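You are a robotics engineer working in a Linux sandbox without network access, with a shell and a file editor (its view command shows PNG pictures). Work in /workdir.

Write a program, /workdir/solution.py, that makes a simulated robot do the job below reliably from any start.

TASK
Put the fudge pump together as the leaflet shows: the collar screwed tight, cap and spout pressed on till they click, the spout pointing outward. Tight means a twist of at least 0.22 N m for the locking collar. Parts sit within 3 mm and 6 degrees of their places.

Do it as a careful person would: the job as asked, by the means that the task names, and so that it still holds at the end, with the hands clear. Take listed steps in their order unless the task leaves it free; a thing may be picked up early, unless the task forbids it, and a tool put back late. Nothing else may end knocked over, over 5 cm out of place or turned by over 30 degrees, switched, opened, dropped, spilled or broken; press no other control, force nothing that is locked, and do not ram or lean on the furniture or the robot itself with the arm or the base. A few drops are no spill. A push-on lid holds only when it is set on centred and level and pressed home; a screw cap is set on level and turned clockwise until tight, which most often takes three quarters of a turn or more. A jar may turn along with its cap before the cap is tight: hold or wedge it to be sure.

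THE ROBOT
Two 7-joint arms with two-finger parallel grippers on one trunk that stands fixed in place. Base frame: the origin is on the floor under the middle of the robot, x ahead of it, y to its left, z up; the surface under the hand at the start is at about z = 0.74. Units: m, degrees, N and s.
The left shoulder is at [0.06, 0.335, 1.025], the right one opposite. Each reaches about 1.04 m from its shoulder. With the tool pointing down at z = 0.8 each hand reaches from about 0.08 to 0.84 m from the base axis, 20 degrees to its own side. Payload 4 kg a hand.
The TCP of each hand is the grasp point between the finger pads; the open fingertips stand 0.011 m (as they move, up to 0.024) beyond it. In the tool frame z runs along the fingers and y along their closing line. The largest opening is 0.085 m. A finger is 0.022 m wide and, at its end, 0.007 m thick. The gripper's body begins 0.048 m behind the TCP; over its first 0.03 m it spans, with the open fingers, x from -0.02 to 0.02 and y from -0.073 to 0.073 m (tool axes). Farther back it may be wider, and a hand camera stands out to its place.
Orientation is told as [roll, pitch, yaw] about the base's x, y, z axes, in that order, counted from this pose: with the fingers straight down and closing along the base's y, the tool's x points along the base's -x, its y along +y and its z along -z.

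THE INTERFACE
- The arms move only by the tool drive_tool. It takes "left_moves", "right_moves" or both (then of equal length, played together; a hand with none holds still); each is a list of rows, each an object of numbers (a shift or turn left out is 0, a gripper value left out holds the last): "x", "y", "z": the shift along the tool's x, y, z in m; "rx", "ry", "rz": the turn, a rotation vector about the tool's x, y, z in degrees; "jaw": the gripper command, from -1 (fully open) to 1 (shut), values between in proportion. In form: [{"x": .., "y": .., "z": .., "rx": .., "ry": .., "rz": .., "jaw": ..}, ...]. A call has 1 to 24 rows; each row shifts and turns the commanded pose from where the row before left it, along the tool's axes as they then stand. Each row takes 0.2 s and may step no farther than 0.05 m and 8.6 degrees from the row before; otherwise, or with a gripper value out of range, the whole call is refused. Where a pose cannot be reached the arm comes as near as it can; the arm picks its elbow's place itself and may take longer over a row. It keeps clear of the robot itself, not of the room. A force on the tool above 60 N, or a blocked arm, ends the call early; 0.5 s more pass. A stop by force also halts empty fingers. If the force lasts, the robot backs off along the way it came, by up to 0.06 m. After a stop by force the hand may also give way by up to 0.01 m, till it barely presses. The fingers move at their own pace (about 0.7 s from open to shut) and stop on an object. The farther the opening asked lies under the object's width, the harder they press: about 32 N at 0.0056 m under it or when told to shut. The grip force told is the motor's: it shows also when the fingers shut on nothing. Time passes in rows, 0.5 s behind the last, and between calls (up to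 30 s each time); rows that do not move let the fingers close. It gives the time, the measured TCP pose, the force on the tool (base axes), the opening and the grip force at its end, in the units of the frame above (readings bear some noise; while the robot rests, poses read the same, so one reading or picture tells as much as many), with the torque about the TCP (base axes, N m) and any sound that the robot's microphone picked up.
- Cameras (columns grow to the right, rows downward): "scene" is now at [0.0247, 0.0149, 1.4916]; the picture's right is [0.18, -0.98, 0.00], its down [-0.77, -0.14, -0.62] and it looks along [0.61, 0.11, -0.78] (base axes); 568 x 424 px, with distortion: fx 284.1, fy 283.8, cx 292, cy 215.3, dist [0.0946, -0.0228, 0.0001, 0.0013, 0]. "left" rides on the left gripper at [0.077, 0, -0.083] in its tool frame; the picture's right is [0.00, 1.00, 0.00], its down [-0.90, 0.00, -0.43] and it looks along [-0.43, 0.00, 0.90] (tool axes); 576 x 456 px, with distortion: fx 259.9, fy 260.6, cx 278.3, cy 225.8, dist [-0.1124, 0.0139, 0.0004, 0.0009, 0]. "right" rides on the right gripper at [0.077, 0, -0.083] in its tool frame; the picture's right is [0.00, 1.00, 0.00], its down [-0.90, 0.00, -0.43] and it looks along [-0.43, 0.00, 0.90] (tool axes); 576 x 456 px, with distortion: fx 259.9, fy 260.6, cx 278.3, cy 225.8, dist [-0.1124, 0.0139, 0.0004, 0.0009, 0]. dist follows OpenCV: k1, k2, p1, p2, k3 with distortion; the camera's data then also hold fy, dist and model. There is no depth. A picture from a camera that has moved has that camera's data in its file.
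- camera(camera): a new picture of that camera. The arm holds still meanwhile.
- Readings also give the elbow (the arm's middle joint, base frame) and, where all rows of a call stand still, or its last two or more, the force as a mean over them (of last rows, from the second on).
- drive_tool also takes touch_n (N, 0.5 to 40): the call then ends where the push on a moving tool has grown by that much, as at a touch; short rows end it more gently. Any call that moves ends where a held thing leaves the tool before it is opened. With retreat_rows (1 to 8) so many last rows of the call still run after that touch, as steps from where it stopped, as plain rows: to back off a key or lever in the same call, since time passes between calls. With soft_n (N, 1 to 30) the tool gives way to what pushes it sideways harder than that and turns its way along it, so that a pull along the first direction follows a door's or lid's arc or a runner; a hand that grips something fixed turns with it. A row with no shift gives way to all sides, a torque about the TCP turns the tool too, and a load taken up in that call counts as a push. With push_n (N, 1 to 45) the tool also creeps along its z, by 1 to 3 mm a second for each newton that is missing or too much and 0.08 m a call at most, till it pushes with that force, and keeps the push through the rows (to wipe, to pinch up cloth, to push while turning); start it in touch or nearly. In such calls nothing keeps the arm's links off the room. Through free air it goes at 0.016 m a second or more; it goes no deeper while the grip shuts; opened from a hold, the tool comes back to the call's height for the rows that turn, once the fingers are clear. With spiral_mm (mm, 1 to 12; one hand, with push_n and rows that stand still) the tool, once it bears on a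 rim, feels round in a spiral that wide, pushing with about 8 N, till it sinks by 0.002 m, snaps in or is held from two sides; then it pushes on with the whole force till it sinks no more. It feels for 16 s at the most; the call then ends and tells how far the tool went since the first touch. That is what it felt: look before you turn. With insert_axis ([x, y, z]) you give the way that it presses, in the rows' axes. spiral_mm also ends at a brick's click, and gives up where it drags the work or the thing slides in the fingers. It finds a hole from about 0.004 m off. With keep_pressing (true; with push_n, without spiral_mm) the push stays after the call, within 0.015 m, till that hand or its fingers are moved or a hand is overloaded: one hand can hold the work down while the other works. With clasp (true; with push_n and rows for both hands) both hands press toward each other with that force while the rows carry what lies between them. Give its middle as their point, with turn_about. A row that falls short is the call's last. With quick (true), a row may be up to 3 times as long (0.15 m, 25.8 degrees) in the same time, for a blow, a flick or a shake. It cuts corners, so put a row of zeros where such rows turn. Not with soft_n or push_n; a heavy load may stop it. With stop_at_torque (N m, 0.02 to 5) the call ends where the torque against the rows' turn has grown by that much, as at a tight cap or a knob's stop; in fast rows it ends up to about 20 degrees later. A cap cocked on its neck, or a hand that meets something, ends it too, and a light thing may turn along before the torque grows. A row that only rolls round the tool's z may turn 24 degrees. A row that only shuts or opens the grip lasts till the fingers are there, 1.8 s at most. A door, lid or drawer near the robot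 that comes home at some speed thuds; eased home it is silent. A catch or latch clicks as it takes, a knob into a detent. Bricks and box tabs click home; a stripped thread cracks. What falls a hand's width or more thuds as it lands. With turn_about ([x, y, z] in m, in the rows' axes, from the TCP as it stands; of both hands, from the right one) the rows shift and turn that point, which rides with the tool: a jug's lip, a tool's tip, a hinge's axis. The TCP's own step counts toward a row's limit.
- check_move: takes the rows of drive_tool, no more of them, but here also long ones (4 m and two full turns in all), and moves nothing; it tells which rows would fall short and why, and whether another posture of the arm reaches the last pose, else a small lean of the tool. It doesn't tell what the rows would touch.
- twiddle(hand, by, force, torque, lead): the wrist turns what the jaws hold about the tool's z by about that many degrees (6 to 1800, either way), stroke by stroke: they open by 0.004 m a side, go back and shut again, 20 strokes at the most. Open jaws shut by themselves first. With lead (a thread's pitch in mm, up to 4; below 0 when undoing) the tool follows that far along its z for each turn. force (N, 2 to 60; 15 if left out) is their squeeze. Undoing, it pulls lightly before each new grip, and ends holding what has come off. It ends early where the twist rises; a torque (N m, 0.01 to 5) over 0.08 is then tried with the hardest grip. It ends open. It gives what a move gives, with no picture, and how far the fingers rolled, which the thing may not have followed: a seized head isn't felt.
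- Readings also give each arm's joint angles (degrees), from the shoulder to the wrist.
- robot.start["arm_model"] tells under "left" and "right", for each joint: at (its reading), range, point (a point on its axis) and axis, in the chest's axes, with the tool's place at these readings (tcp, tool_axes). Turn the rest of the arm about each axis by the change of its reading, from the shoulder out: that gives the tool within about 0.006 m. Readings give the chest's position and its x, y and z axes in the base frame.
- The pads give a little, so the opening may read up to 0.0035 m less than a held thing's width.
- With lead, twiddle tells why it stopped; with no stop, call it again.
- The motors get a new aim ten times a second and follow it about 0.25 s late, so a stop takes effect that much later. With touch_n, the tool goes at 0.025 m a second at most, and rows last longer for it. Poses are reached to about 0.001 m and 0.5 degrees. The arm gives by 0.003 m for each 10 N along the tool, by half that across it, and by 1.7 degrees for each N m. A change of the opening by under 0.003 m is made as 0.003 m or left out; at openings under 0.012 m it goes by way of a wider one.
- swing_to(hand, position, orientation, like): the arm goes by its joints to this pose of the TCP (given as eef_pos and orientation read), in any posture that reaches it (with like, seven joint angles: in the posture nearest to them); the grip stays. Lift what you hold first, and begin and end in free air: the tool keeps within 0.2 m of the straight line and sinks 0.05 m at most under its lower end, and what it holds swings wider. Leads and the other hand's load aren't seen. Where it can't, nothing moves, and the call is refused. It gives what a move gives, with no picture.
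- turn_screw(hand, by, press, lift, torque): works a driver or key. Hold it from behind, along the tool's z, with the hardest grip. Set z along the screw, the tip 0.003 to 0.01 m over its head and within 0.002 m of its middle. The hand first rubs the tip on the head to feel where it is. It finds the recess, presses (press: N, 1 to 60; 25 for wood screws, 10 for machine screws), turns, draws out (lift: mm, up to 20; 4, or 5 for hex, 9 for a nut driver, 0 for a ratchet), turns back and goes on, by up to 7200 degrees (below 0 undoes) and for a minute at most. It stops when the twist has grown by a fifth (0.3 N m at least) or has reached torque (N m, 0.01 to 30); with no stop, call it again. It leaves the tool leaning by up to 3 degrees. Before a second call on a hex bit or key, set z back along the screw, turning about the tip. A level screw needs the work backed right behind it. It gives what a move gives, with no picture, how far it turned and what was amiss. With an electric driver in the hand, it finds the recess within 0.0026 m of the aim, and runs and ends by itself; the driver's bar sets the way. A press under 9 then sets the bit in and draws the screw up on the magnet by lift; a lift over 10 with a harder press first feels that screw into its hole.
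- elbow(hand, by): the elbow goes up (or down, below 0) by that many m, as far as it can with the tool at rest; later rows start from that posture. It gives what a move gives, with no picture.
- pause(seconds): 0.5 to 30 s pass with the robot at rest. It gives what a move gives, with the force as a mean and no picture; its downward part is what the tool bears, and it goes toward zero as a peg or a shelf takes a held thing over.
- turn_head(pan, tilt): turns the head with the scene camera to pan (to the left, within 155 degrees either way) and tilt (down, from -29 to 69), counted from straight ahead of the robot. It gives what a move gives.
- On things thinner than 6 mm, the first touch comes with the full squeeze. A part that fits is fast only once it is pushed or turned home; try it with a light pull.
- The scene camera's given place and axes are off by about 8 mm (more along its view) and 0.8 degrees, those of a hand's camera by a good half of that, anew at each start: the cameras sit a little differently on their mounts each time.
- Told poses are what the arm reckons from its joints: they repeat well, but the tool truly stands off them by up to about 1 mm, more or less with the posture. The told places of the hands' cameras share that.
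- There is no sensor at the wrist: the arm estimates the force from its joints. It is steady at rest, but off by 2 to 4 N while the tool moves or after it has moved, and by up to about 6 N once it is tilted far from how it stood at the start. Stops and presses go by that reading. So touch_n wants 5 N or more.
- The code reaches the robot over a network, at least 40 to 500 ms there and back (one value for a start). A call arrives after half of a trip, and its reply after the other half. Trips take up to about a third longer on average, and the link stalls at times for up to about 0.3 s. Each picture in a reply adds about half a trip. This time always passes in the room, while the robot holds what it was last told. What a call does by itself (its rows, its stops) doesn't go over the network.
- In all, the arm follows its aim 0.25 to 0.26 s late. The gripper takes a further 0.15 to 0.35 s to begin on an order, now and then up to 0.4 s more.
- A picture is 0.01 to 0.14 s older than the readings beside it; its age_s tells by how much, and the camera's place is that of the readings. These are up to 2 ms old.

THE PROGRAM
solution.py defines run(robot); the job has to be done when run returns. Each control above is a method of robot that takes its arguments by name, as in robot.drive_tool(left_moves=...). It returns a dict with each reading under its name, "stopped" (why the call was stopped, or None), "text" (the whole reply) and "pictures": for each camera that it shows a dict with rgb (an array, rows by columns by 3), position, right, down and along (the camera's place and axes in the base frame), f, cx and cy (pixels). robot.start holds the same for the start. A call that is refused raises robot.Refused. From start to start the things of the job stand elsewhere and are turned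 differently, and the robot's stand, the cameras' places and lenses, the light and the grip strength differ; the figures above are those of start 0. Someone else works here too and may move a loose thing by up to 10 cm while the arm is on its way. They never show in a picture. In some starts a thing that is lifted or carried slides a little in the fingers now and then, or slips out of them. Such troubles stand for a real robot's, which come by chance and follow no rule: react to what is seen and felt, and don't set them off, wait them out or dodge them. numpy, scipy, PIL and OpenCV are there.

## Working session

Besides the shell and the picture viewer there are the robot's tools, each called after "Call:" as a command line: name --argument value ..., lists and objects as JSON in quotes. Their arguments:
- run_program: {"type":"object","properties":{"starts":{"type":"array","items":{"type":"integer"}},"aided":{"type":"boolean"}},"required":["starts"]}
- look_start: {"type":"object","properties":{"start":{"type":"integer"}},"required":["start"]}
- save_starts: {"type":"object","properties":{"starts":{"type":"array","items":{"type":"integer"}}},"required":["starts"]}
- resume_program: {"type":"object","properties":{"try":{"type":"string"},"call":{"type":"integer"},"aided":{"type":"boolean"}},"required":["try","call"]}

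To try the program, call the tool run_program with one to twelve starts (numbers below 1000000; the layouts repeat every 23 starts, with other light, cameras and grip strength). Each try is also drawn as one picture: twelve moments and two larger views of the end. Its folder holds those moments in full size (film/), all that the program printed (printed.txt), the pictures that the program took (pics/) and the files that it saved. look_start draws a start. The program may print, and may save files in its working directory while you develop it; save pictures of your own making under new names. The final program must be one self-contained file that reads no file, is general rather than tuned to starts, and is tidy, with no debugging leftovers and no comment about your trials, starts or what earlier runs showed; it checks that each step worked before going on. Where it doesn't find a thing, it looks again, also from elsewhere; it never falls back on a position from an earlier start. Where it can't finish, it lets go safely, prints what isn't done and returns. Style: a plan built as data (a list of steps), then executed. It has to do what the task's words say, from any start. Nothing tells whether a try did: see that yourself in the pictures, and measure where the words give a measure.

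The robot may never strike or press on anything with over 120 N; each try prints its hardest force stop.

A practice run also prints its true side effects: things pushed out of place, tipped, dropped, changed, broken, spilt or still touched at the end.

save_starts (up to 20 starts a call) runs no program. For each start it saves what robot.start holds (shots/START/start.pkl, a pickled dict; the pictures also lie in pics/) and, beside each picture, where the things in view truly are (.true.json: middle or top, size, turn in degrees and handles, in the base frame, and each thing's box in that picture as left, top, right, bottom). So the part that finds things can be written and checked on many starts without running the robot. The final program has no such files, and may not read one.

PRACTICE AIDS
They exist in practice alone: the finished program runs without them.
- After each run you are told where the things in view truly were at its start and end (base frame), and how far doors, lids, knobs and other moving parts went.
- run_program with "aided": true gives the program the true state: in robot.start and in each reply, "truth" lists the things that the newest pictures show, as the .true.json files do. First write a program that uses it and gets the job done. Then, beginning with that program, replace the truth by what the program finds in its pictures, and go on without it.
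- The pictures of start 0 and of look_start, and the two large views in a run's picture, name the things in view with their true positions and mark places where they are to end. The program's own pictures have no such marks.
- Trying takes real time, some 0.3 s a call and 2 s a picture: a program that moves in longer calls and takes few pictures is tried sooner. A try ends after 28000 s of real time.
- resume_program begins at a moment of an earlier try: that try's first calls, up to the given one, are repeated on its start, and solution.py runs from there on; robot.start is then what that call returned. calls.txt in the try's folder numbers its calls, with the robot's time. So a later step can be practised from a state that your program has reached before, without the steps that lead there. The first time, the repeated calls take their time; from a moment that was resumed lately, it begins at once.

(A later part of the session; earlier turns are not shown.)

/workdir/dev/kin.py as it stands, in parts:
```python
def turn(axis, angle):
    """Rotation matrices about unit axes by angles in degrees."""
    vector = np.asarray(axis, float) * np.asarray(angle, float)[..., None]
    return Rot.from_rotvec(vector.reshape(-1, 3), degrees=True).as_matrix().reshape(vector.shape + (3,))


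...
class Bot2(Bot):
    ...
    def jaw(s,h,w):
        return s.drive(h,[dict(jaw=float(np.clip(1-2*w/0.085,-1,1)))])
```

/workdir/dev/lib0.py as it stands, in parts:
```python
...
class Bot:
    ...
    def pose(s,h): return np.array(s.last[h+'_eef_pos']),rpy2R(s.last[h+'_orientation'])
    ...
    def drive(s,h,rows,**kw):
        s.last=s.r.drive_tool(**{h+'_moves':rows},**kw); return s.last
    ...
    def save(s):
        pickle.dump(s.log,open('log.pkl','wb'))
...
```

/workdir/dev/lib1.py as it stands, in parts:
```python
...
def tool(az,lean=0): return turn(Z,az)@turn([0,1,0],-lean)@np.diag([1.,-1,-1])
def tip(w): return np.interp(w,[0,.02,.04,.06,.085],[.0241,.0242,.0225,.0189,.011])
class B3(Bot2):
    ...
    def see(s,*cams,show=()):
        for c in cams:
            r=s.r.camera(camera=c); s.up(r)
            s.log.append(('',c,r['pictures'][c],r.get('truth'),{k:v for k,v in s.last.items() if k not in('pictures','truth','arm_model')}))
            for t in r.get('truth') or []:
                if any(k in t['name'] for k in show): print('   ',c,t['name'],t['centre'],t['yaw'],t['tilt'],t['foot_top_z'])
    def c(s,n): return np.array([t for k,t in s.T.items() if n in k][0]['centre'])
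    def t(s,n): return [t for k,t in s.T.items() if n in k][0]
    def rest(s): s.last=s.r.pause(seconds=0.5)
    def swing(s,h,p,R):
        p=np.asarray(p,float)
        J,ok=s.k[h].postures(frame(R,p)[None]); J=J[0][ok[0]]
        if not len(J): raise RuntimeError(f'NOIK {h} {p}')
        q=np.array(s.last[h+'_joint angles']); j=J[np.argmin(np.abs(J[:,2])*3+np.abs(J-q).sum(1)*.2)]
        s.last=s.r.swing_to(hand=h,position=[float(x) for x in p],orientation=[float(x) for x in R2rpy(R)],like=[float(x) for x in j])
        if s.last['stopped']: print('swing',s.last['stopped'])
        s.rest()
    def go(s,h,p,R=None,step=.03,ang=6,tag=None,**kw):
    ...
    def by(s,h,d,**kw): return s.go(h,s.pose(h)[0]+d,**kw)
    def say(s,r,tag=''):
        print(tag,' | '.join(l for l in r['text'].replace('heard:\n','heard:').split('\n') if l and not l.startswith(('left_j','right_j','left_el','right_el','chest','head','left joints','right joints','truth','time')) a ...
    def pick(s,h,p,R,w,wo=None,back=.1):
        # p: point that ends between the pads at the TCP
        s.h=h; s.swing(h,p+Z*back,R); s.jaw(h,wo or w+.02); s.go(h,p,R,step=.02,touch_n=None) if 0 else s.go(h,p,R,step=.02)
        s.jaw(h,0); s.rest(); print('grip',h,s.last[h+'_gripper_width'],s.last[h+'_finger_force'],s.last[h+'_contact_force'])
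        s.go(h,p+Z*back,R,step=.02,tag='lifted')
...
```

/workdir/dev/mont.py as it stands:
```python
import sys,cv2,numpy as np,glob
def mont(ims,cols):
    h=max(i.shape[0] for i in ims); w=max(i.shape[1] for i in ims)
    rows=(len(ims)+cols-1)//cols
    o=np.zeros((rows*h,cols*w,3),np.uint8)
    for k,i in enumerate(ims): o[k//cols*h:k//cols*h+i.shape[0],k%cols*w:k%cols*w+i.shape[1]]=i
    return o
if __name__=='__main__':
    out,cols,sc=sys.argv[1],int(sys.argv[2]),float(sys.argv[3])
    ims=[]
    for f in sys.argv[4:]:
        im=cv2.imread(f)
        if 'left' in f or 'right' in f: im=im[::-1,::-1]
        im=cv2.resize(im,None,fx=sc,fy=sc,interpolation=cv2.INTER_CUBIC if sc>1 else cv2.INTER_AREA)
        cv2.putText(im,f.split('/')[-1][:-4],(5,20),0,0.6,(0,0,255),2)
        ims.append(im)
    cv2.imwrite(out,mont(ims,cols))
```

```bash
cd /workdir; head -22 runs/008_start1/printed.txt | cut -c1-330; ls runs/008_start1/pics/*.png | tr '\n' ' '; python dev/mont.py pics/a.png 3 1 $(ls runs/008_start1/pics/*.png | grep -v scene | tail -12)
```

```text
grip left 0.0148 27.7 [2.4, 0.1, 6.1]
lifted left [0.7025 0.4183 0.8442] err [ 0.2  0.2 -0.6] F [0.7, 0.4, -0.3] M [-0.17, 0.24, 0.0] w 0.0148  
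    left pump cover [0.651, 0.437, 0.824] 160.0 1 [0.813, 0.834]
    left pump cover [0.649, 0.092, 0.958] -91.0 1 [0.948, 0.968]
above left [0.65   0.148  0.8932] err [ 0.  -0.6  0.5] F [0.7, -0.9, 2.0] M [0.15, 0.25, 0.09] w 0.0148  
    left pump cover [0.65, 0.091, 0.874] -91.0 1 [0.864, 0.884]
seat left [0.65   0.148  0.8652] err [ 0.2 -0.2 19.1] F [1.4, -1.1, 2.1] M [0.28, 0.31, 0.17] w 0.0148 stopped in row 1 (left hand): the force on the tool changed  
    left pump cover [0.649, 0.091, 0.866] -91.0 1 [0.855, 0.877]
    left pump body [0.65, 0.088, 0.798] -90.0 0 [0.74, 0.856]
spiral left_eef_pos: [0.6518, 0.1543, 0.8673] | left_orientation: [-0.4, -9.1, -90.2] | left_contact_force: [-0.7, -0.7, 1.1] | left_mean force: [0.83, 0.74, 7.29] | left_moment: [0.03, -0.07, 0.26] | left_gripper_width: 0.0148 | left_finger_force: 27.9 | the left tool went since the first touch: [0.0016, 0.0064, -0.0168] | stop
    left pump cover [0.65, 0.097, 0.861] -92.0 14 [0.835, 0.887]
    left pump body [0.65, 0.088, 0.798] -90.0 0 [0.74, 0.856]
 left_eef_pos: [0.6519, 0.1542, 0.8676] | left_orientation: [-0.4, -9.1, -90.3] | left_contact_force: [-1.0, -1.0, 1.6] | left_mean force: [-1.04, -0.88, 1.59] | left_moment: [0.02, -0.06, 0.23] | left_gripper_width: 0.0299 | left_finger_force: 0.1
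    left pump plunger [0.65, 0.099, 0.871] 71.0 0 [0.812, 0.93]
    left pump cover [0.65, 0.097, 0.86] -92.0 18 [0.829, 0.89]
    left pump body [0.65, 0.088, 0.798] -90.0 0 [0.74, 0.856]
grip right 0.0392 27.9 [-0.8, 0.1, -0.2]
lifted right [ 0.7751 -0.2388  0.8849] err [-0.1 -0.1 -0.2] F [-1.8, -0.1, -2.9] M [0.17, -0.44, -0.11] w 0.0392  
    right locking collar [0.78, -0.238, 0.856] -123.0 0 [0.839, 0.873]
go right [ 0.775  -0.2389  1.0147] err [-1.5  0.3 -0.4] F [-0.8, 1.1, -3.1] M [0.04, -0.41, 0.05] w 0.0392  
    right locking collar [0.65, 0.099, 0.956] -95.0 0 [0.939, 0.974]
collar down right [0.6454 0.0959 0.8879] err [ 0.3  0.6 18.3] F [1.8, 3.3, 1.8] M [0.03, -0.18, -0.13] w 0.0389 stopped in row 4 (right hand): the force on the tool changed 
runs/008_start1/pics/107_scene.png runs/008_start1/pics/109_scene.png runs/008_start1/pics/110_left.png runs/008_start1/pics/122_left.png runs/008_start1/pics/128_left.png runs/008_start1/pics/131_left.png runs/008_start1/pics/135_left.png runs/008_start1/pics/139_left.png runs/008_start1/pics/143_left.png runs/008_start1/pics/157_right.png runs/008_start1/pics/163_right.png runs/008_start1/pics/167_right.png runs/008_start1/pics/173_right.png runs/008_start1/pics/179_right.png runs/008_start1/pics/181_right.png runs/008_start1/pics/184_right.png 
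```

View /workdir/pics/a.png

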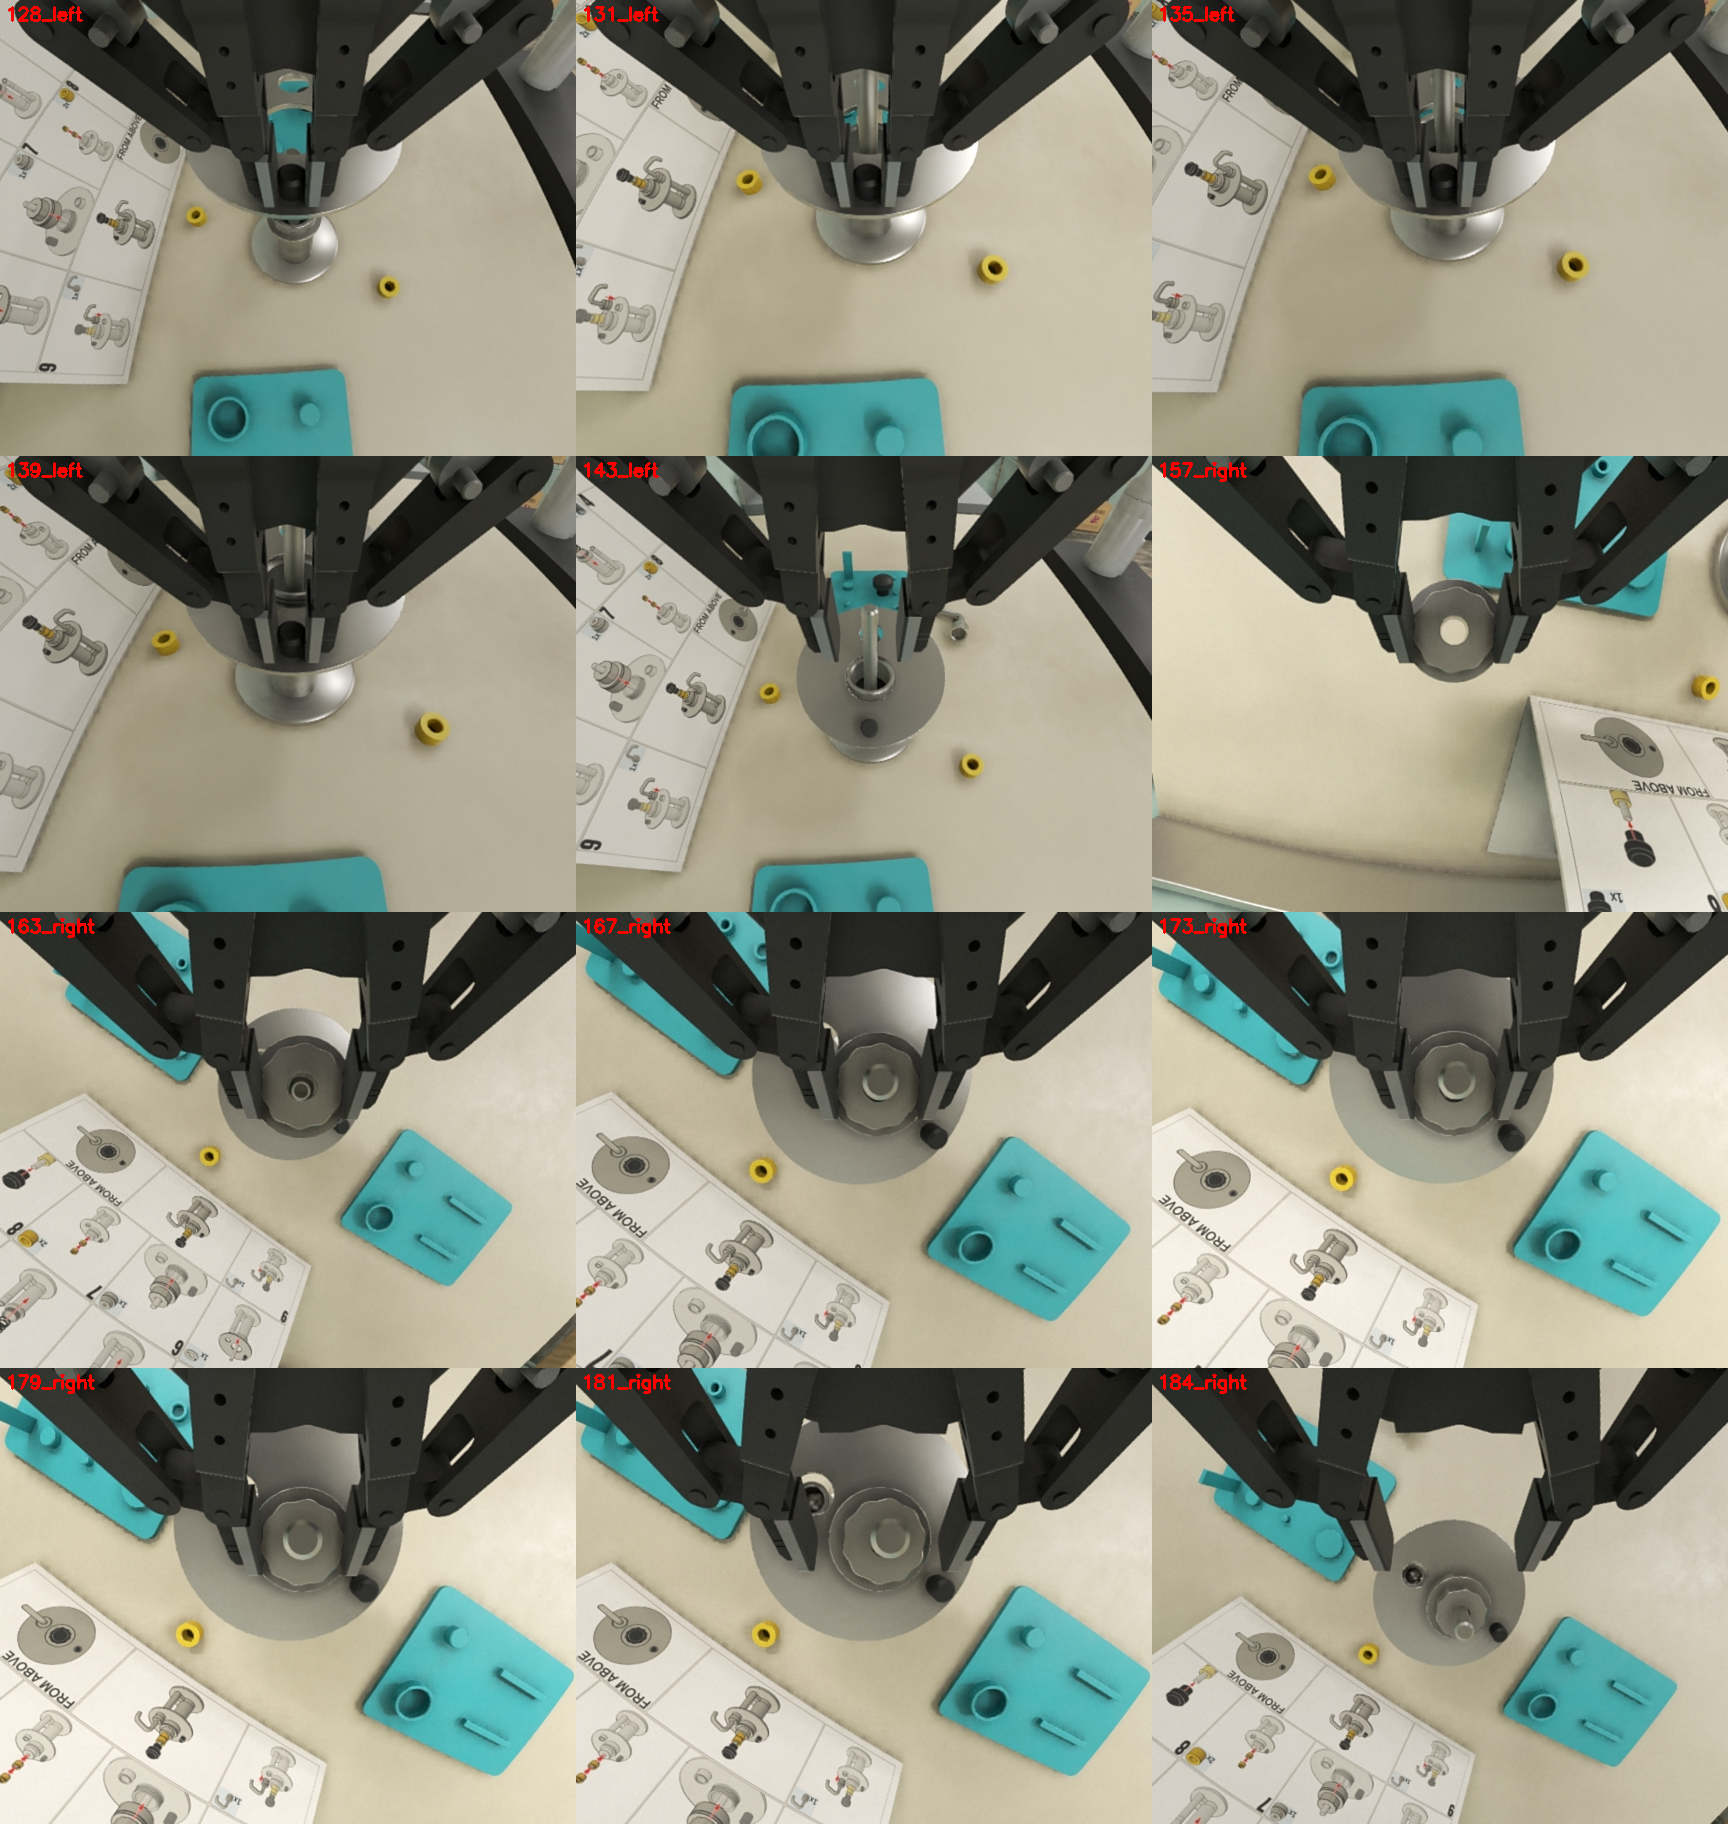

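```bash
cd /workdir; cat >> dev/lib1.py <<'EOF'
    def align(s,h,n,xy):
        s.see(h); d=np.r_[np.array(xy)-s.c(n)[:2],0]; print('align',n,np.round(d*1000,1),s.t(n)['yaw'],s.t(n)['tilt'])
        if np.abs(d).max()>.0006: s.by(h,d); s.see(h,show=[n])
EOF
cat > dev/e5.py <<'EOF'
def run(robot):
    b=B3(robot); b.rest(); b.see('scene','left')
    body=b.c('body'); bar=body+[0,.012,0]; tube=body+[0,-.034,0]; bar[2]=.856; tube[2]=.854
    h='left'; t=b.t('cover'); c=b.c('cover'); w=.0146
    ex=turn(Z,t['yaw'])[:,0]; knob=c-.0545*ex; knob[2]=.759
    R=tool(t['yaw']); p=knob+Z*(tip(w)+.001)
    b.pick(h,p,R,w,back=.06); b.see(h,show=['cover'])
    b.by(h,Z*.13)
    kd=bar+[0,.048,0]; kd[2]=.843; R=tool(-89); pd=kd+Z*(tip(w)+.001)
    b.swing(h,pd+Z*.11,R); b.see(h,show=['cover'])
    b.go(h,pd+Z*.025,touch_n=6,tag='above'); b.align(h,'cover',[.65,.0938])
    b.go(h,np.r_[b.pose(h)[0][:2],pd[2]-.004],touch_n=6,tag='seat'); b.see(h,'scene',show=['cover','body'])
    b.say(b.jaw(h,.03)); b.by(h,Z*.1); b.see(h,show=['cover','body','pump plunger'])
    b.swing(h,[.45,.4,1.05],tool(0))
    h='right'; w=.038; L=35; R=tool(8,L); c=b.c('collar'); foot=c-Z*.017
    corner=R@[-.011,0,tip(w)]; p=foot+Z*(.020-corner[2]); p[:2]=foot[:2]-(R[:2,2]*(tip(w)-.008))+R[:2,0]*.003; off=p-foot
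    b.pick(h,p,R,w,wo=.07,back=.1); b.see(h,show=['collar']); b.by(h,Z*.13)
    R2=tool(36,L); off=R2@R.T@off; top=np.array([.65,.0995,.930])
    b.swing(h,top+off+Z*.01,R2); b.align(h,'collar',top[:2])
    seat=bar*[1,1,0]+Z*.843
    b.go(h,np.r_[b.pose(h)[0][:2],(seat+off)[2]],touch_n=6,tag='collar down')
    b.see(h,show=['collar','body','pump plunger'])
    b.say(b.jaw(h,.06)); b.see(h,show=['collar','body','pump plunger']); b.by(h,-R2[:,2]*.09); b.see(h)
    b.swing(h,[.35,-.4,1.05],tool(90))
    b.save()
EOF
cat dev/lib0.py dev/kin.py dev/lib1.py dev/e5.py > solution.py
```

```text
(no output)
```

Call:
resume_program --try "006_start1" --call 88 --aided true

```text
start 1: the program ran to its end; ended at 206 s after 62 calls; force stops 0; side effects: none; picture: runs/009_start1/film.png
truly, at the start (base frame, m): large valve ball middle [0.598, -0.004, 0.749], turned -172.0 degrees; pump spring middle [0.779, -0.032, 0.765], turned -163.0 degrees; pump plunger middle [0.535, 0.259, 0.799], turned 71.0 degrees; pump cover middle [0.651, 0.436, 0.765], turned 161.0 degrees; portion ring middle [0.79, 0.049, 0.747], turned 40.0 degrees; portion ring middle [0.532, 0.154, 0.747], turned -98.0 degrees; small valve ball middle [0.503, -0.018, 0.747], turned -33.0 degrees; locking collar middle [0.781, -0.238, 0.757], turned -122.0 degrees; plunger cap middle [0.626, -0.175, 0.764], turned 12.0 degrees; pump spout middle [0.52, -0.084, 0.751], turned -13.0 degrees; large drying board middle [0.675, 0.365, 0.751], turned -87.0 degrees; pump body middle [0.65, 0.088, 0.798], turned -90.0 degrees; small drying board middle [0.65, -0.145, 0.772], turned -90.0 degrees
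truly, at the end (base frame, m): pump plunger middle [0.65, 0.099, 0.871], turned 71.0 degrees; pump cover middle [0.65, 0.093, 0.849], turned -89.0 degrees; portion ring middle [0.79, 0.049, 0.747], turned 40.0 degrees; portion ring middle [0.532, 0.154, 0.747], turned -98.0 degrees; small valve ball middle [0.65, 0.054, 0.841], turned -32.0 degrees; locking collar middle [0.65, 0.1, 0.867], turned -95.0 degrees; plunger cap middle [0.626, -0.175, 0.764], turned 12.0 degrees; pump spout middle [0.519, -0.094, 0.751], turned -21.0 degrees; large drying board middle [0.675, 0.365, 0.751], turned -87.0 degrees
grip left 0.0148 27.9 [0.1, -1.1, 4.4]
lifted left [0.7025 0.4183 0.8442] err [-0.7  0.4 -0.7] F [0.8, -0.8, -0.6] M [0.17, 0.04, -0.05] w 0.0148  
    left pump cover [0.65, 0.436, 0.824] 161.0 0 [0.814, 0.834]
    left pump cover [0.651, 0.092, 0.958] -89.0 0 [0.948, 0.969]
above left [0.65   0.148  0.8932] err [ 0.1 -0.4  0.1] F [1.3, 0.6, 0.0] M [-0.05, 0.29, 0.23] w 0.0148  
align cover [-1.   1.8  0. ] -89.0 0
    left pump cover [0.65, 0.093, 0.873] -89.0 0 [0.863, 0.883]
seat left [0.6486 0.1493 0.8642] err [ 0.4 -0.1  4.5] F [0.8, -0.7, 1.2] M [-0.12, 0.12, 0.14] w 0.0148 stopped in row 1 (left hand): the force on the tool changed  
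    left pump cover [0.65, 0.093, 0.85] -89.0 0 [0.84, 0.859]
    left pump body [0.65, 0.088, 0.798] -90.0 0 [0.74, 0.856]
    scene pump cover [0.65, 0.093, 0.85] -89.0 0 [0.84, 0.859]
    scene pump body [0.65, 0.088, 0.798] -90.0 0 [0.74, 0.856]
 left_eef_pos: [0.6489, 0.1492, 0.8687] | left_orientation: [0.1, 0.0, 90.8] | left_contact_force: [0.8, -0.5, 0.8] | left_mean force: [0.8, -0.54, 0.9] | left_moment: [-0.16, 0.13, 0.14] | left_gripper_width: 0.0299 | left_finger_force: 0.1
    left pump plunger [0.65, 0.099, 0.871] 71.0 0 [0.812, 0.93]
    left pump cover [0.65, 0.093, 0.849] -89.0 0 [0.84, 0.859]
    left pump body [0.65, 0.088, 0.798] -90.0 0 [0.74, 0.856]
grip right 0.0392 28.1 [-1.3, 0.0, -0.4]
lifted right [ 0.7751 -0.2388  0.8849] err [-0.2 -0.9 -0.4] F [0.2, -1.1, -2.2] M [0.23, -0.19, 0.13] w 0.0392  
    right locking collar [0.78, -0.239, 0.856] -123.0 0 [0.839, 0.873]
align collar [1.  0.5 0. ] -95.0 0
    right locking collar [0.65, 0.099, 0.956] -95.0 0 [0.939, 0.973]
collar down right [0.646  0.0964 0.8879] err [0.1 0.4 7.6] F [-2.7, 1.5, -0.3] M [0.11, -0.37, 0.21] w 0.0392 stopped in row 4 (right hand): the force on the tool changed 
    right pump plunger [0.65, 0.099, 0.871] 71.0 0 [0.812, 0.93]
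    right locking collar [0.65, 0.1, 0.867] -95.0 0 [0.85, 0.884]
    right pump body [0.65, 0.088, 0.798] -90.0 0 [0.74, 0.856]
 right_eef_pos: [0.6466, 0.0962, 0.8955] | right_orientation: [-0.1, 34.9, -144.2] | right_contact_force: [-0.8, 0.3, -1.8] | right_mean force: [-1.47, 0.84, -1.23] | right_moment: [0.1, -0.39, 0.1] | right_gripper_width: 0.0605 | right_finger_force: 0.1
    right pump plunger [0.65, 0.099, 0.871] 71.0 0 [0.812, 0.93]
    right locking collar [0.65, 0.1, 0.867] -95.0 0 [0.85, 0.884]
    right pump body [0.65, 0.088, 0.798] -90.0 0 [0.74, 0.856]
```

```bash
cd /workdir; tail -2 runs/009_start1/calls.txt; cat > dev/e6.py <<'EOF'
def run(robot):
    b=B3(robot); b.rest(); h=b.h='left'
    p=np.array([.65,.1,.8945]); R=tool(100)
    b.swing(h,p+Z*.08,R); b.jaw(h,.06); b.see(h); b.go(h,p,touch_n=6); b.jaw(h,0); b.rest(); b.say(b.last); print([ (k,v) for k,v in b.last.items() if 'allow' in k])
    for k in range(6):
        r=b.drive(h,[dict(rz=8.)]*5+[{}]*3,push_n=5,stop_at_torque=.3)
        print(k,r['left_eef_pos'],r['left_orientation'],r['left_contact_force'],r['left_moment'],r['left_gripper_width'],r['stopped'],r.get('heard'))
        b.see(h,show=['collar','body','cover'])
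        if r['stopped']: break
    b.save()
EOF
cat dev/lib0.py dev/kin.py dev/lib1.py dev/e6.py > solution.py
```

```text
149 204.7 s swing_to
150 205.8 s pause
```

Call:
resume_program --try "009_start1" --call 150 --aided true

```text
start 1: the program ran to its end; ended at 239 s after 21 calls; force stops 0; side effects: fp collar is still touched; picture: runs/010_start1/film.png
truly, at the start (base frame, m): large valve ball middle [0.598, -0.004, 0.749], turned -172.0 degrees; pump spring middle [0.779, -0.032, 0.765], turned -163.0 degrees; pump plunger middle [0.535, 0.259, 0.799], turned 71.0 degrees; pump cover middle [0.651, 0.436, 0.765], turned 161.0 degrees; portion ring middle [0.79, 0.049, 0.747], turned 40.0 degrees; portion ring middle [0.532, 0.154, 0.747], turned -98.0 degrees; small valve ball middle [0.503, -0.018, 0.747], turned -33.0 degrees; locking collar middle [0.781, -0.238, 0.757], turned -122.0 degrees; plunger cap middle [0.626, -0.175, 0.764], turned 12.0 degrees; pump spout middle [0.52, -0.084, 0.751], turned -13.0 degrees; large drying board middle [0.675, 0.365, 0.751], turned -87.0 degrees; pump body middle [0.65, 0.088, 0.798], turned -90.0 degrees; small drying board middle [0.65, -0.145, 0.772], turned -90.0 degrees
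truly, at the end (base frame, m): pump plunger middle [0.65, 0.099, 0.871], turned 71.0 degrees; pump cover middle [0.65, 0.093, 0.849], turned -89.0 degrees; portion ring middle [0.79, 0.049, 0.747], turned 40.0 degrees; portion ring middle [0.532, 0.154, 0.747], turned -98.0 degrees; small valve ball middle [0.65, 0.054, 0.841], turned -32.0 degrees; locking collar middle [0.65, 0.1, 0.866], turned 25.0 degrees; plunger cap middle [0.626, -0.175, 0.764], turned 12.0 degrees; pump spout middle [0.519, -0.094, 0.751], turned -21.0 degrees; pump body middle [0.65, 0.088, 0.798], turned -90.0 degrees; small drying board middle [0.65, -0.145, 0.772], turned -90.0 degrees; fudge pump leaflet middle [0.932, 0.052, 0.873], turned -93.0 degrees; large drying board middle [0.675, 0.365, 0.751], turned -87.0 degrees
 left_eef_pos: [0.6498, 0.1004, 0.8951] | left_orientation: [0.0, 0.0, -79.9] | left_contact_force: [2.0, 0.5, 1.0] | left_mean force: [2.04, 0.5, 1.02] | left_moment: [-0.11, 0.14, 0.14] | left_gripper_width: 0.0389 | left_finger_force: 27.9
[]
0 [0.6498, 0.1004, 0.8948] [0.0, 0.1, -119.9] [0.6, 1.0, 4.4] [-0.06, 0.17, 0.18] 0.0389 None None
    left pump cover [0.65, 0.093, 0.849] -89.0 0 [0.84, 0.859]
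    left locking collar [0.65, 0.1, 0.867] -135.0 0 [0.85, 0.884]
    left pump body [0.65, 0.088, 0.798] -90.0 0 [0.74, 0.856]
1 [0.6498, 0.1004, 0.8946] [-0.1, 0.0, -160.0] [1.1, -0.3, 5.9] [-0.02, 0.27, 0.21] 0.0389 None None
    left pump cover [0.65, 0.093, 0.849] -89.0 0 [0.84, 0.859]
    left locking collar [0.65, 0.1, 0.867] -175.0 0 [0.85, 0.884]
    left pump body [0.65, 0.088, 0.798] -90.0 0 [0.74, 0.856]
2 [0.65, 0.1004, 0.8944] [-0.1, 0.0, 160.2] [1.6, -0.3, 4.9] [0.1, 0.44, 0.28] 0.0389 None None
    left pump cover [0.65, 0.093, 0.849] -89.0 0 [0.84, 0.859]
    left locking collar [0.65, 0.1, 0.866] 145.0 0 [0.849, 0.883]
    left pump body [0.65, 0.088, 0.798] -90.0 0 [0.74, 0.856]
3 [0.6501, 0.1005, 0.8942] [-0.1, 0.0, 119.9] [1.2, -1.6, 4.8] [0.23, 0.32, 0.16] 0.0389 None None
    left pump cover [0.65, 0.093, 0.849] -89.0 0 [0.84, 0.859]
    left locking collar [0.65, 0.1, 0.866] 105.0 0 [0.849, 0.883]
    left pump body [0.65, 0.088, 0.798] -90.0 0 [0.74, 0.856]
4 [0.6502, 0.1005, 0.894] [-0.1, -0.1, 80.1] [0.3, -0.9, 5.8] [0.16, 0.1, 0.23] 0.0389 None None
    left pump cover [0.65, 0.093, 0.849] -89.0 0 [0.84, 0.859]
    left locking collar [0.65, 0.1, 0.866] 65.0 0 [0.849, 0.883]
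    left pump body [0.65, 0.088, 0.798] -90.0 0 [0.74, 0.856]
5 [0.6501, 0.1006, 0.8938] [0.0, -0.1, 39.9] [-0.1, -0.7, 5.4] [0.11, 0.03, 0.36] 0.0389 None None
    left pump cover [0.65, 0.093, 0.849] -89.0 0 [0.84, 0.859]
    left locking collar [0.65, 0.1, 0.866] 25.0 0 [0.849, 0.883]
    left pump body [0.65, 0.088, 0.798] -90.0 0 [0.74, 0.856]
```

```bash
cd /workdir; tail -1 runs/010_start1/calls.txt; cat > dev/e6.py <<'EOF'
def run(robot):
    b=B3(robot); b.rest(); h=b.h='left'
    for k in range(5):
        t=b.last['time']
        r=b.last=robot.twiddle(hand=h,by=360,force=20,torque=.35,lead=2)
        print(k,'dt',r['time']-t); b.say(r); print([k for k in r if not k.startswith(('left_','right_'))])
        b.see(h,show=['collar','body','cover'])
        if r['stopped']: break
    b.save()
EOF
cat dev/lib0.py dev/kin.py dev/lib1.py dev/e6.py > solution.py
```

```text
171 239.2 s camera
```

Call:
resume_program --try "010_start1" --call 171 --aided true

```text
start 1: the program ran to its end; ended at 334 s after 7 calls; force stops 0; side effects: none; picture: runs/011_start1/film.png
truly, at the start (base frame, m): large valve ball middle [0.598, -0.004, 0.749], turned -172.0 degrees; pump spring middle [0.779, -0.032, 0.765], turned -163.0 degrees; pump plunger middle [0.535, 0.259, 0.799], turned 71.0 degrees; pump cover middle [0.651, 0.436, 0.765], turned 161.0 degrees; portion ring middle [0.79, 0.049, 0.747], turned 40.0 degrees; portion ring middle [0.532, 0.154, 0.747], turned -98.0 degrees; small valve ball middle [0.503, -0.018, 0.747], turned -33.0 degrees; locking collar middle [0.781, -0.238, 0.757], turned -122.0 degrees; plunger cap middle [0.626, -0.175, 0.764], turned 12.0 degrees; pump spout middle [0.52, -0.084, 0.751], turned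 -13.0 degrees; large drying board middle [0.675, 0.365, 0.751], turned -87.0 degrees; pump body middle [0.65, 0.088, 0.798], turned -90.0 degrees; small drying board middle [0.65, -0.145, 0.772], turned -90.0 degrees
truly, at the end (base frame, m): pump plunger middle [0.651, 0.098, 0.871], turned 46.0 degrees; pump cover middle [0.648, 0.093, 0.849], turned -114.0 degrees; portion ring middle [0.79, 0.049, 0.747], turned 40.0 degrees; portion ring middle [0.532, 0.154, 0.747], turned -98.0 degrees; small valve ball middle [0.631, 0.057, 0.841], turned -56.0 degrees; locking collar middle [0.65, 0.099, 0.861], turned -127.0 degrees; plunger cap middle [0.626, -0.175, 0.764], turned 12.0 degrees; pump spout middle [0.519, -0.094, 0.751], turned -21.0 degrees; pump body middle [0.645, 0.088, 0.798], turned -115.0 degrees; small drying board middle [0.65, -0.145, 0.772], turned -90.0 degrees; fudge pump leaflet middle [0.932, 0.052, 0.873], turned -93.0 degrees; large drying board middle [0.675, 0.365, 0.751], turned -87.0 degrees
0 dt 32.89999999999998
 left_eef_pos: [0.6503, 0.1003, 0.8917] | left_orientation: [0.4, -0.2, 40.0] | left_contact_force: [1.5, -1.7, 2.5] | left_mean force: [1.39, -1.85, 2.56] | left_moment: [0.2, 0.39, 0.15] | left_gripper_width: 0.058 | left_finger_force: 0.1 | fingers rolled: 360.0 | strokes: 3
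['stopped', 'text', 'time', 'chest position', 'chest axes', 'fingers rolled', 'strokes', 'truth', 'pictures']
    left pump cover [0.65, 0.093, 0.849] -89.0 0 [0.84, 0.859]
    left locking collar [0.65, 0.1, 0.864] 25.0 0 [0.847, 0.881]
    left pump body [0.65, 0.088, 0.798] -90.0 0 [0.74, 0.856]
1 dt 34.0
 left_eef_pos: [0.6498, 0.0998, 0.89] | left_orientation: [0.9, 0.1, 39.8] | left_contact_force: [1.6, 0.9, 2.0] | left_mean force: [1.54, 1.57, 1.87] | left_moment: [-0.25, 0.29, 0.19] | left_gripper_width: 0.058 | left_finger_force: 0.0 | fingers rolled: 360.0 | strokes: 3
['stopped', 'text', 'time', 'chest position', 'chest axes', 'fingers rolled', 'strokes', 'truth', 'pictures']
    left pump cover [0.65, 0.093, 0.849] -89.0 0 [0.84, 0.859]
    left locking collar [0.65, 0.1, 0.862] 25.0 0 [0.845, 0.879]
    left pump body [0.65, 0.088, 0.798] -90.0 0 [0.74, 0.856]
2 dt 26.900000000000034
 left_eef_pos: [0.6503, 0.0995, 0.8902] | left_orientation: [-0.2, -1.1, 128.4] | left_contact_force: [0.6, -1.3, 0.4] | left_mean force: [0.81, -1.49, 0.36] | left_moment: [0.09, 0.11, 0.19] | left_gripper_width: 0.058 | left_finger_force: 0.1 | fingers rolled: 150.0 | strokes: 3 | stopped: the twist at the wrist rose to the torque asked for
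['stopped', 'text', 'time', 'chest position', 'chest axes', 'fingers rolled', 'strokes', 'truth', 'pictures']
    left pump cover [0.648, 0.093, 0.849] -114.0 0 [0.84, 0.859]
    left locking collar [0.65, 0.099, 0.861] -127.0 0 [0.844, 0.878]
    left pump body [0.645, 0.088, 0.798] -115.0 0 [0.74, 0.856]
```

```bash
cd /workdir; tail -8 runs/011_start1/calls.txt; cat > dev/e6.py <<'EOF'
def run(robot):
    b=B3(robot); b.rest(); h=b.h='left'
    b.go(h,b.pose(h)[0]+Z*.002,tool(100)); b.jaw(h,0); b.rest(); print(b.last['left_moment'])
    for k,a in enumerate([40,30,20]+[8]*14):
        n=int(np.ceil(a/8)); r=b.drive(h,[dict(rz=a/n)]*n+[{}]*3,push_n=25)
        print(k,r['left_eef_pos'],r['left_orientation'],r['left_contact_force'],r['left_moment'],r['left_gripper_width'],r['stopped'],r.get('heard'))
        b.see(h); print('     collar',b.t('collar')['yaw'],b.c('collar')[2],'body',b.t('body')['yaw'])
        if r['stopped'] or r.get('heard'): break
EOF
cat dev/lib0.py dev/kin.py dev/lib1.py dev/e6.py > solution.py
```

```text
171 239.2 s camera
172 240.3 s pause
173 273.2 s twiddle
174 273.3 s camera
175 307.2 s twiddle
176 307.3 s camera
177 334.1 s twiddle
178 334.2 s camera
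```

Call:
resume_program --try "011_start1" --call 176 --aided true

```text
start 1: the program ran to its end; ended at 333 s after 39 calls; force stops 0; side effects: fp collar is still touched; picture: runs/012_start1/film.png
truly, at the start (base frame, m): large valve ball middle [0.598, -0.004, 0.749], turned -172.0 degrees; pump spring middle [0.779, -0.032, 0.765], turned -163.0 degrees; pump plunger middle [0.535, 0.259, 0.799], turned 71.0 degrees; pump cover middle [0.651, 0.436, 0.765], turned 161.0 degrees; portion ring middle [0.79, 0.049, 0.747], turned 40.0 degrees; portion ring middle [0.532, 0.154, 0.747], turned -98.0 degrees; small valve ball middle [0.503, -0.018, 0.747], turned -33.0 degrees; locking collar middle [0.781, -0.238, 0.757], turned -122.0 degrees; plunger cap middle [0.626, -0.175, 0.764], turned 12.0 degrees; pump spout middle [0.52, -0.084, 0.751], turned -13.0 degrees; large drying board middle [0.675, 0.365, 0.751], turned -87.0 degrees; pump body middle [0.65, 0.088, 0.798], turned -90.0 degrees; small drying board middle [0.65, -0.145, 0.772], turned -90.0 degrees
truly, at the end (base frame, m): pump plunger middle [0.65, 0.099, 0.871], turned 71.0 degrees; pump cover middle [0.65, 0.093, 0.849], turned -89.0 degrees; portion ring middle [0.532, 0.154, 0.747], turned -98.0 degrees; locking collar middle [0.65, 0.1, 0.862], turned 25.0 degrees; plunger cap middle [0.626, -0.175, 0.764], turned 12.0 degrees; pump spout middle [0.519, -0.094, 0.751], turned -21.0 degrees; pump body middle [0.65, 0.088, 0.798], turned -90.0 degrees; small drying board middle [0.65, -0.145, 0.772], turned -90.0 degrees; fudge pump leaflet middle [0.932, 0.052, 0.873], turned -93.0 degrees; large drying board middle [0.675, 0.365, 0.751],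 turned -87.0 degrees
go left [0.6499 0.0999 0.8921] err [-0.5  1.6 -1.3] F [2.2, 0.0, 0.5] M [0.06, 0.43, 0.16] w 0.058  
[0.04, 0.45, 0.14]
0 [0.6492, 0.1013, 0.891] [0.4, -0.2, -49.2] [2.8, -2.7, 2.0] [0.03, 0.4, 0.15] 0.0389 None None
     collar 25.0 0.862 body -90.0
1 [0.6492, 0.1013, 0.891] [0.4, -0.2, -49.3] [2.8, -2.7, 2.2] [0.05, 0.43, 0.18] 0.0389 None None
     collar 25.0 0.862 body -90.0
2 [0.6492, 0.1013, 0.891] [0.4, -0.2, -49.3] [2.5, -3.0, 2.2] [0.12, 0.39, 0.17] 0.0389 None None
     collar 25.0 0.862 body -90.0
3 [0.6492, 0.1014, 0.891] [0.4, -0.2, -49.3] [2.5, -3.2, 2.7] [0.16, 0.34, 0.12] 0.0389 None None
     collar 25.0 0.862 body -90.0
4 [0.6492, 0.1014, 0.891] [0.4, -0.2, -49.3] [2.6, -3.2, 2.7] [0.06, 0.34, 0.14] 0.0389 None None
     collar 25.0 0.862 body -90.0
5 [0.6492, 0.1014, 0.891] [0.4, -0.3, -49.3] [2.4, -3.0, 2.8] [-0.03, 0.42, 0.11] 0.0389 None None
     collar 25.0 0.862 body -90.0
6 [0.6492, 0.1014, 0.891] [0.4, -0.3, -49.3] [2.6, -2.7, 2.5] [-0.17, 0.44, 0.14] 0.0389 None None
     collar 25.0 0.862 body -90.0
7 [0.6492, 0.1014, 0.891] [0.4, -0.3, -49.3] [2.6, -3.2, 2.2] [0.21, 0.29, 0.13] 0.0389 None None
     collar 25.0 0.862 body -90.0
8 [0.6492, 0.1014, 0.891] [0.4, -0.3, -49.3] [2.4, -2.8, 2.7] [-0.18, 0.43, 0.16] 0.0389 None None
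     collar 25.0 0.862 body -90.0
9 [0.6492, 0.1015, 0.891] [0.4, -0.3, -49.3] [2.1, -3.6, 2.5] [0.24, 0.25, 0.11] 0.0389 None None
     collar 25.0 0.862 body -90.0
10 [0.6492, 0.1014, 0.891] [0.4, -0.3, -49.3] [2.5, -2.8, 2.2] [-0.1, 0.44, 0.2] 0.0389 None None
     collar 25.0 0.862 body -90.0
11 [0.6492, 0.1015, 0.891] [0.4, -0.3, -49.3] [2.4, -3.7, 2.5] [0.24, 0.32, 0.11] 0.0389 None None
     collar 25.0 0.862 body -90.0
12 [0.6492, 0.1015, 0.891] [0.4, -0.3, -49.3] [2.6, -2.8, 2.4] [-0.2, 0.46, 0.15] 0.0389 None None
     collar 25.0 0.862 body -90.0
13 [0.6492, 0.1015, 0.891] [0.4, -0.3, -49.3] [2.1, -3.7, 2.6] [0.13, 0.32, 0.19] 0.0389 None None
     collar 25.0 0.862 body -90.0
14 [0.6492, 0.1015, 0.891] [0.4, -0.3, -49.3] [1.9, -3.7, 2.6] [0.1, 0.23, 0.11] 0.0389 None None
     collar 25.0 0.862 body -90.0
15 [0.6492, 0.1015, 0.891] [0.4, -0.3, -49.3] [2.2, -2.9, 1.9] [0.04, 0.38, 0.19] 0.0389 None None
     collar 25.0 0.862 body -90.0
16 [0.6492, 0.1015, 0.891] [0.4, -0.3, -49.3] [2.3, -2.8, 2.7] [-0.19, 0.43, 0.13] 0.0389 None None
     collar 25.0 0.862 body -90.0
```

```bash
cd /workdir; sed -i 's/b.go(h,b.pose(h)\[0\]+Z\*.002,tool(100));/print(b.last["left_joint angles"]); b.drive(h,[dict(rz=-20.)]*9); b.rest(); b.go(h,[.65,.1,.892],tool(40)); print(b.last["left_joint angles"]);/' dev/e6.py; sed -i 's/\[8\]\*14/[8]*12/' dev/e6.py; cat dev/lib0.py dev/kin.py dev/lib1.py dev/e6.py > solution.py
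```

```text
(no output)
```

Call:
resume_program --try "011_start1" --call 176 --aided true

```text
start 1: the program ran to its end; ended at 343 s after 37 calls; force stops 0; side effects: fp collar is still touched; picture: runs/013_start1/film.png
truly, at the start (base frame, m): large valve ball middle [0.598, -0.004, 0.749], turned -172.0 degrees; pump spring middle [0.779, -0.032, 0.765], turned -163.0 degrees; pump plunger middle [0.535, 0.259, 0.799], turned 71.0 degrees; pump cover middle [0.651, 0.436, 0.765], turned 161.0 degrees; portion ring middle [0.79, 0.049, 0.747], turned 40.0 degrees; portion ring middle [0.532, 0.154, 0.747], turned -98.0 degrees; small valve ball middle [0.503, -0.018, 0.747], turned -33.0 degrees; locking collar middle [0.781, -0.238, 0.757], turned -122.0 degrees; plunger cap middle [0.626, -0.175, 0.764], turned 12.0 degrees; pump spout middle [0.52, -0.084, 0.751], turned -13.0 degrees; large drying board middle [0.675, 0.365, 0.751], turned -87.0 degrees; pump body middle [0.65, 0.088, 0.798], turned -90.0 degrees; small drying board middle [0.65, -0.145, 0.772], turned -90.0 degrees
truly, at the end (base frame, m): pump plunger middle [0.659, 0.105, 0.871], turned 60.0 degrees; pump cover middle [0.657, 0.099, 0.85], turned -100.0 degrees; portion ring middle [0.79, 0.049, 0.747], turned 40.0 degrees; portion ring middle [0.532, 0.154, 0.747], turned -98.0 degrees; small valve ball middle [0.65, 0.06, 0.841], turned -43.0 degrees; locking collar middle [0.658, 0.106, 0.861], turned -119.0 degrees; plunger cap middle [0.626, -0.175, 0.764], turned 12.0 degrees; pump spout middle [0.519, -0.094, 0.751], turned -21.0 degrees; pump body middle [0.656, 0.094, 0.798], turned -100.0 degrees; small drying board middle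 [0.65, -0.145, 0.772], turned -90.0 degrees; fudge pump leaflet middle [0.932, 0.052, 0.873], turned -93.0 degrees; large drying board middle [0.675, 0.365, 0.751], turned -87.0 degrees
[10.9, 55.5, -28.4, 51.7, 23.9, 78.3, 106.7]
[42.3, 59.8, 58.9, 55.3, -47.8, 85.3, -37.5]
[0.18, 0.43, -0.04]
0 [0.6504, 0.1007, 0.889] [0.0, 0.4, 179.7] [-7.6, 4.1, 23.2] [-0.15, 0.09, 0.2] 0.0389 None None
     collar -16.0 0.861 body -90.0
1 [0.6511, 0.0999, 0.8866] [-0.1, 0.3, 150.0] [-5.4, 3.0, 25.3] [-0.02, 0.25, 0.29] 0.0385 None None
     collar -45.0 0.861 body -90.0
2 [0.6508, 0.0995, 0.8865] [-0.1, 0.2, 129.8] [-8.1, 2.4, 25.7] [0.06, 0.31, 0.26] 0.0385 None None
     collar -65.0 0.861 body -90.0
3 [0.6507, 0.0994, 0.8864] [-0.1, 0.3, 121.9] [-6.4, 0.1, 25.2] [0.37, 0.51, 0.24] 0.0385 None None
     collar -73.0 0.861 body -90.0
4 [0.6505, 0.0992, 0.8862] [-0.1, 0.2, 113.8] [-4.3, 1.4, 24.6] [0.29, 0.84, 0.11] 0.0385 None None
     collar -81.0 0.861 body -90.0
5 [0.6503, 0.0991, 0.8861] [-0.1, 0.2, 105.9] [-4.6, 1.3, 24.8] [0.3, 0.81, 0.22] 0.0385 None None
     collar -89.0 0.861 body -90.0
6 [0.6502, 0.099, 0.8861] [-0.1, 0.2, 97.8] [-4.7, 2.0, 24.6] [0.19, 0.6, 0.12] 0.0385 None None
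     collar -98.0 0.861 body -90.0
7 [0.65, 0.099, 0.886] [-0.1, 0.2, 90.5] [-4.6, 1.7, 24.8] [0.3, 0.84, 0.51] 0.0385 None None
     collar -105.0 0.861 body -90.0
8 [0.6504, 0.0985, 0.886] [-0.1, 0.2, 82.9] [-6.4, 2.4, 26.2] [0.03, 0.94, 0.61] 0.0392 None None
     collar -108.0 0.861 body -91.0
9 [0.6495, 0.0967, 0.8859] [-0.1, 0.1, 74.7] [-4.5, 0.8, 24.4] [0.04, 0.93, 0.56] 0.04 None None
     collar -109.0 0.861 body -92.0
10 [0.6483, 0.0952, 0.886] [-0.1, 0.3, 66.2] [-7.9, -2.8, 23.4] [0.35, 1.0, 0.37] 0.04 None None
     collar -109.0 0.861 body -92.0
11 [0.6464, 0.0944, 0.886] [0.0, 0.3, 58.3] [-10.0, -1.3, 25.5] [0.01, 0.82, 0.39] 0.0389 None None
     collar -109.0 0.861 body -92.0
12 [0.6478, 0.0969, 0.8861] [0.0, 0.1, 50.6] [-12.3, -0.2, 24.7] [0.45, 0.44, 0.46] 0.0389 None None
     collar -114.0 0.861 body -96.0
13 [0.6487, 0.0982, 0.8862] [0.0, -0.3, 42.7] [-9.7, 0.9, 26.3] [0.42, 0.34, 0.68] 0.0392 None None
     collar -117.0 0.861 body -99.0
14 [0.6475, 0.0991, 0.8861] [0.1, -0.2, 34.4] [-10.7, 1.7, 24.3] [0.92, 0.71, 0.25] 0.0389 None None
     collar -119.0 0.861 body -100.0
```

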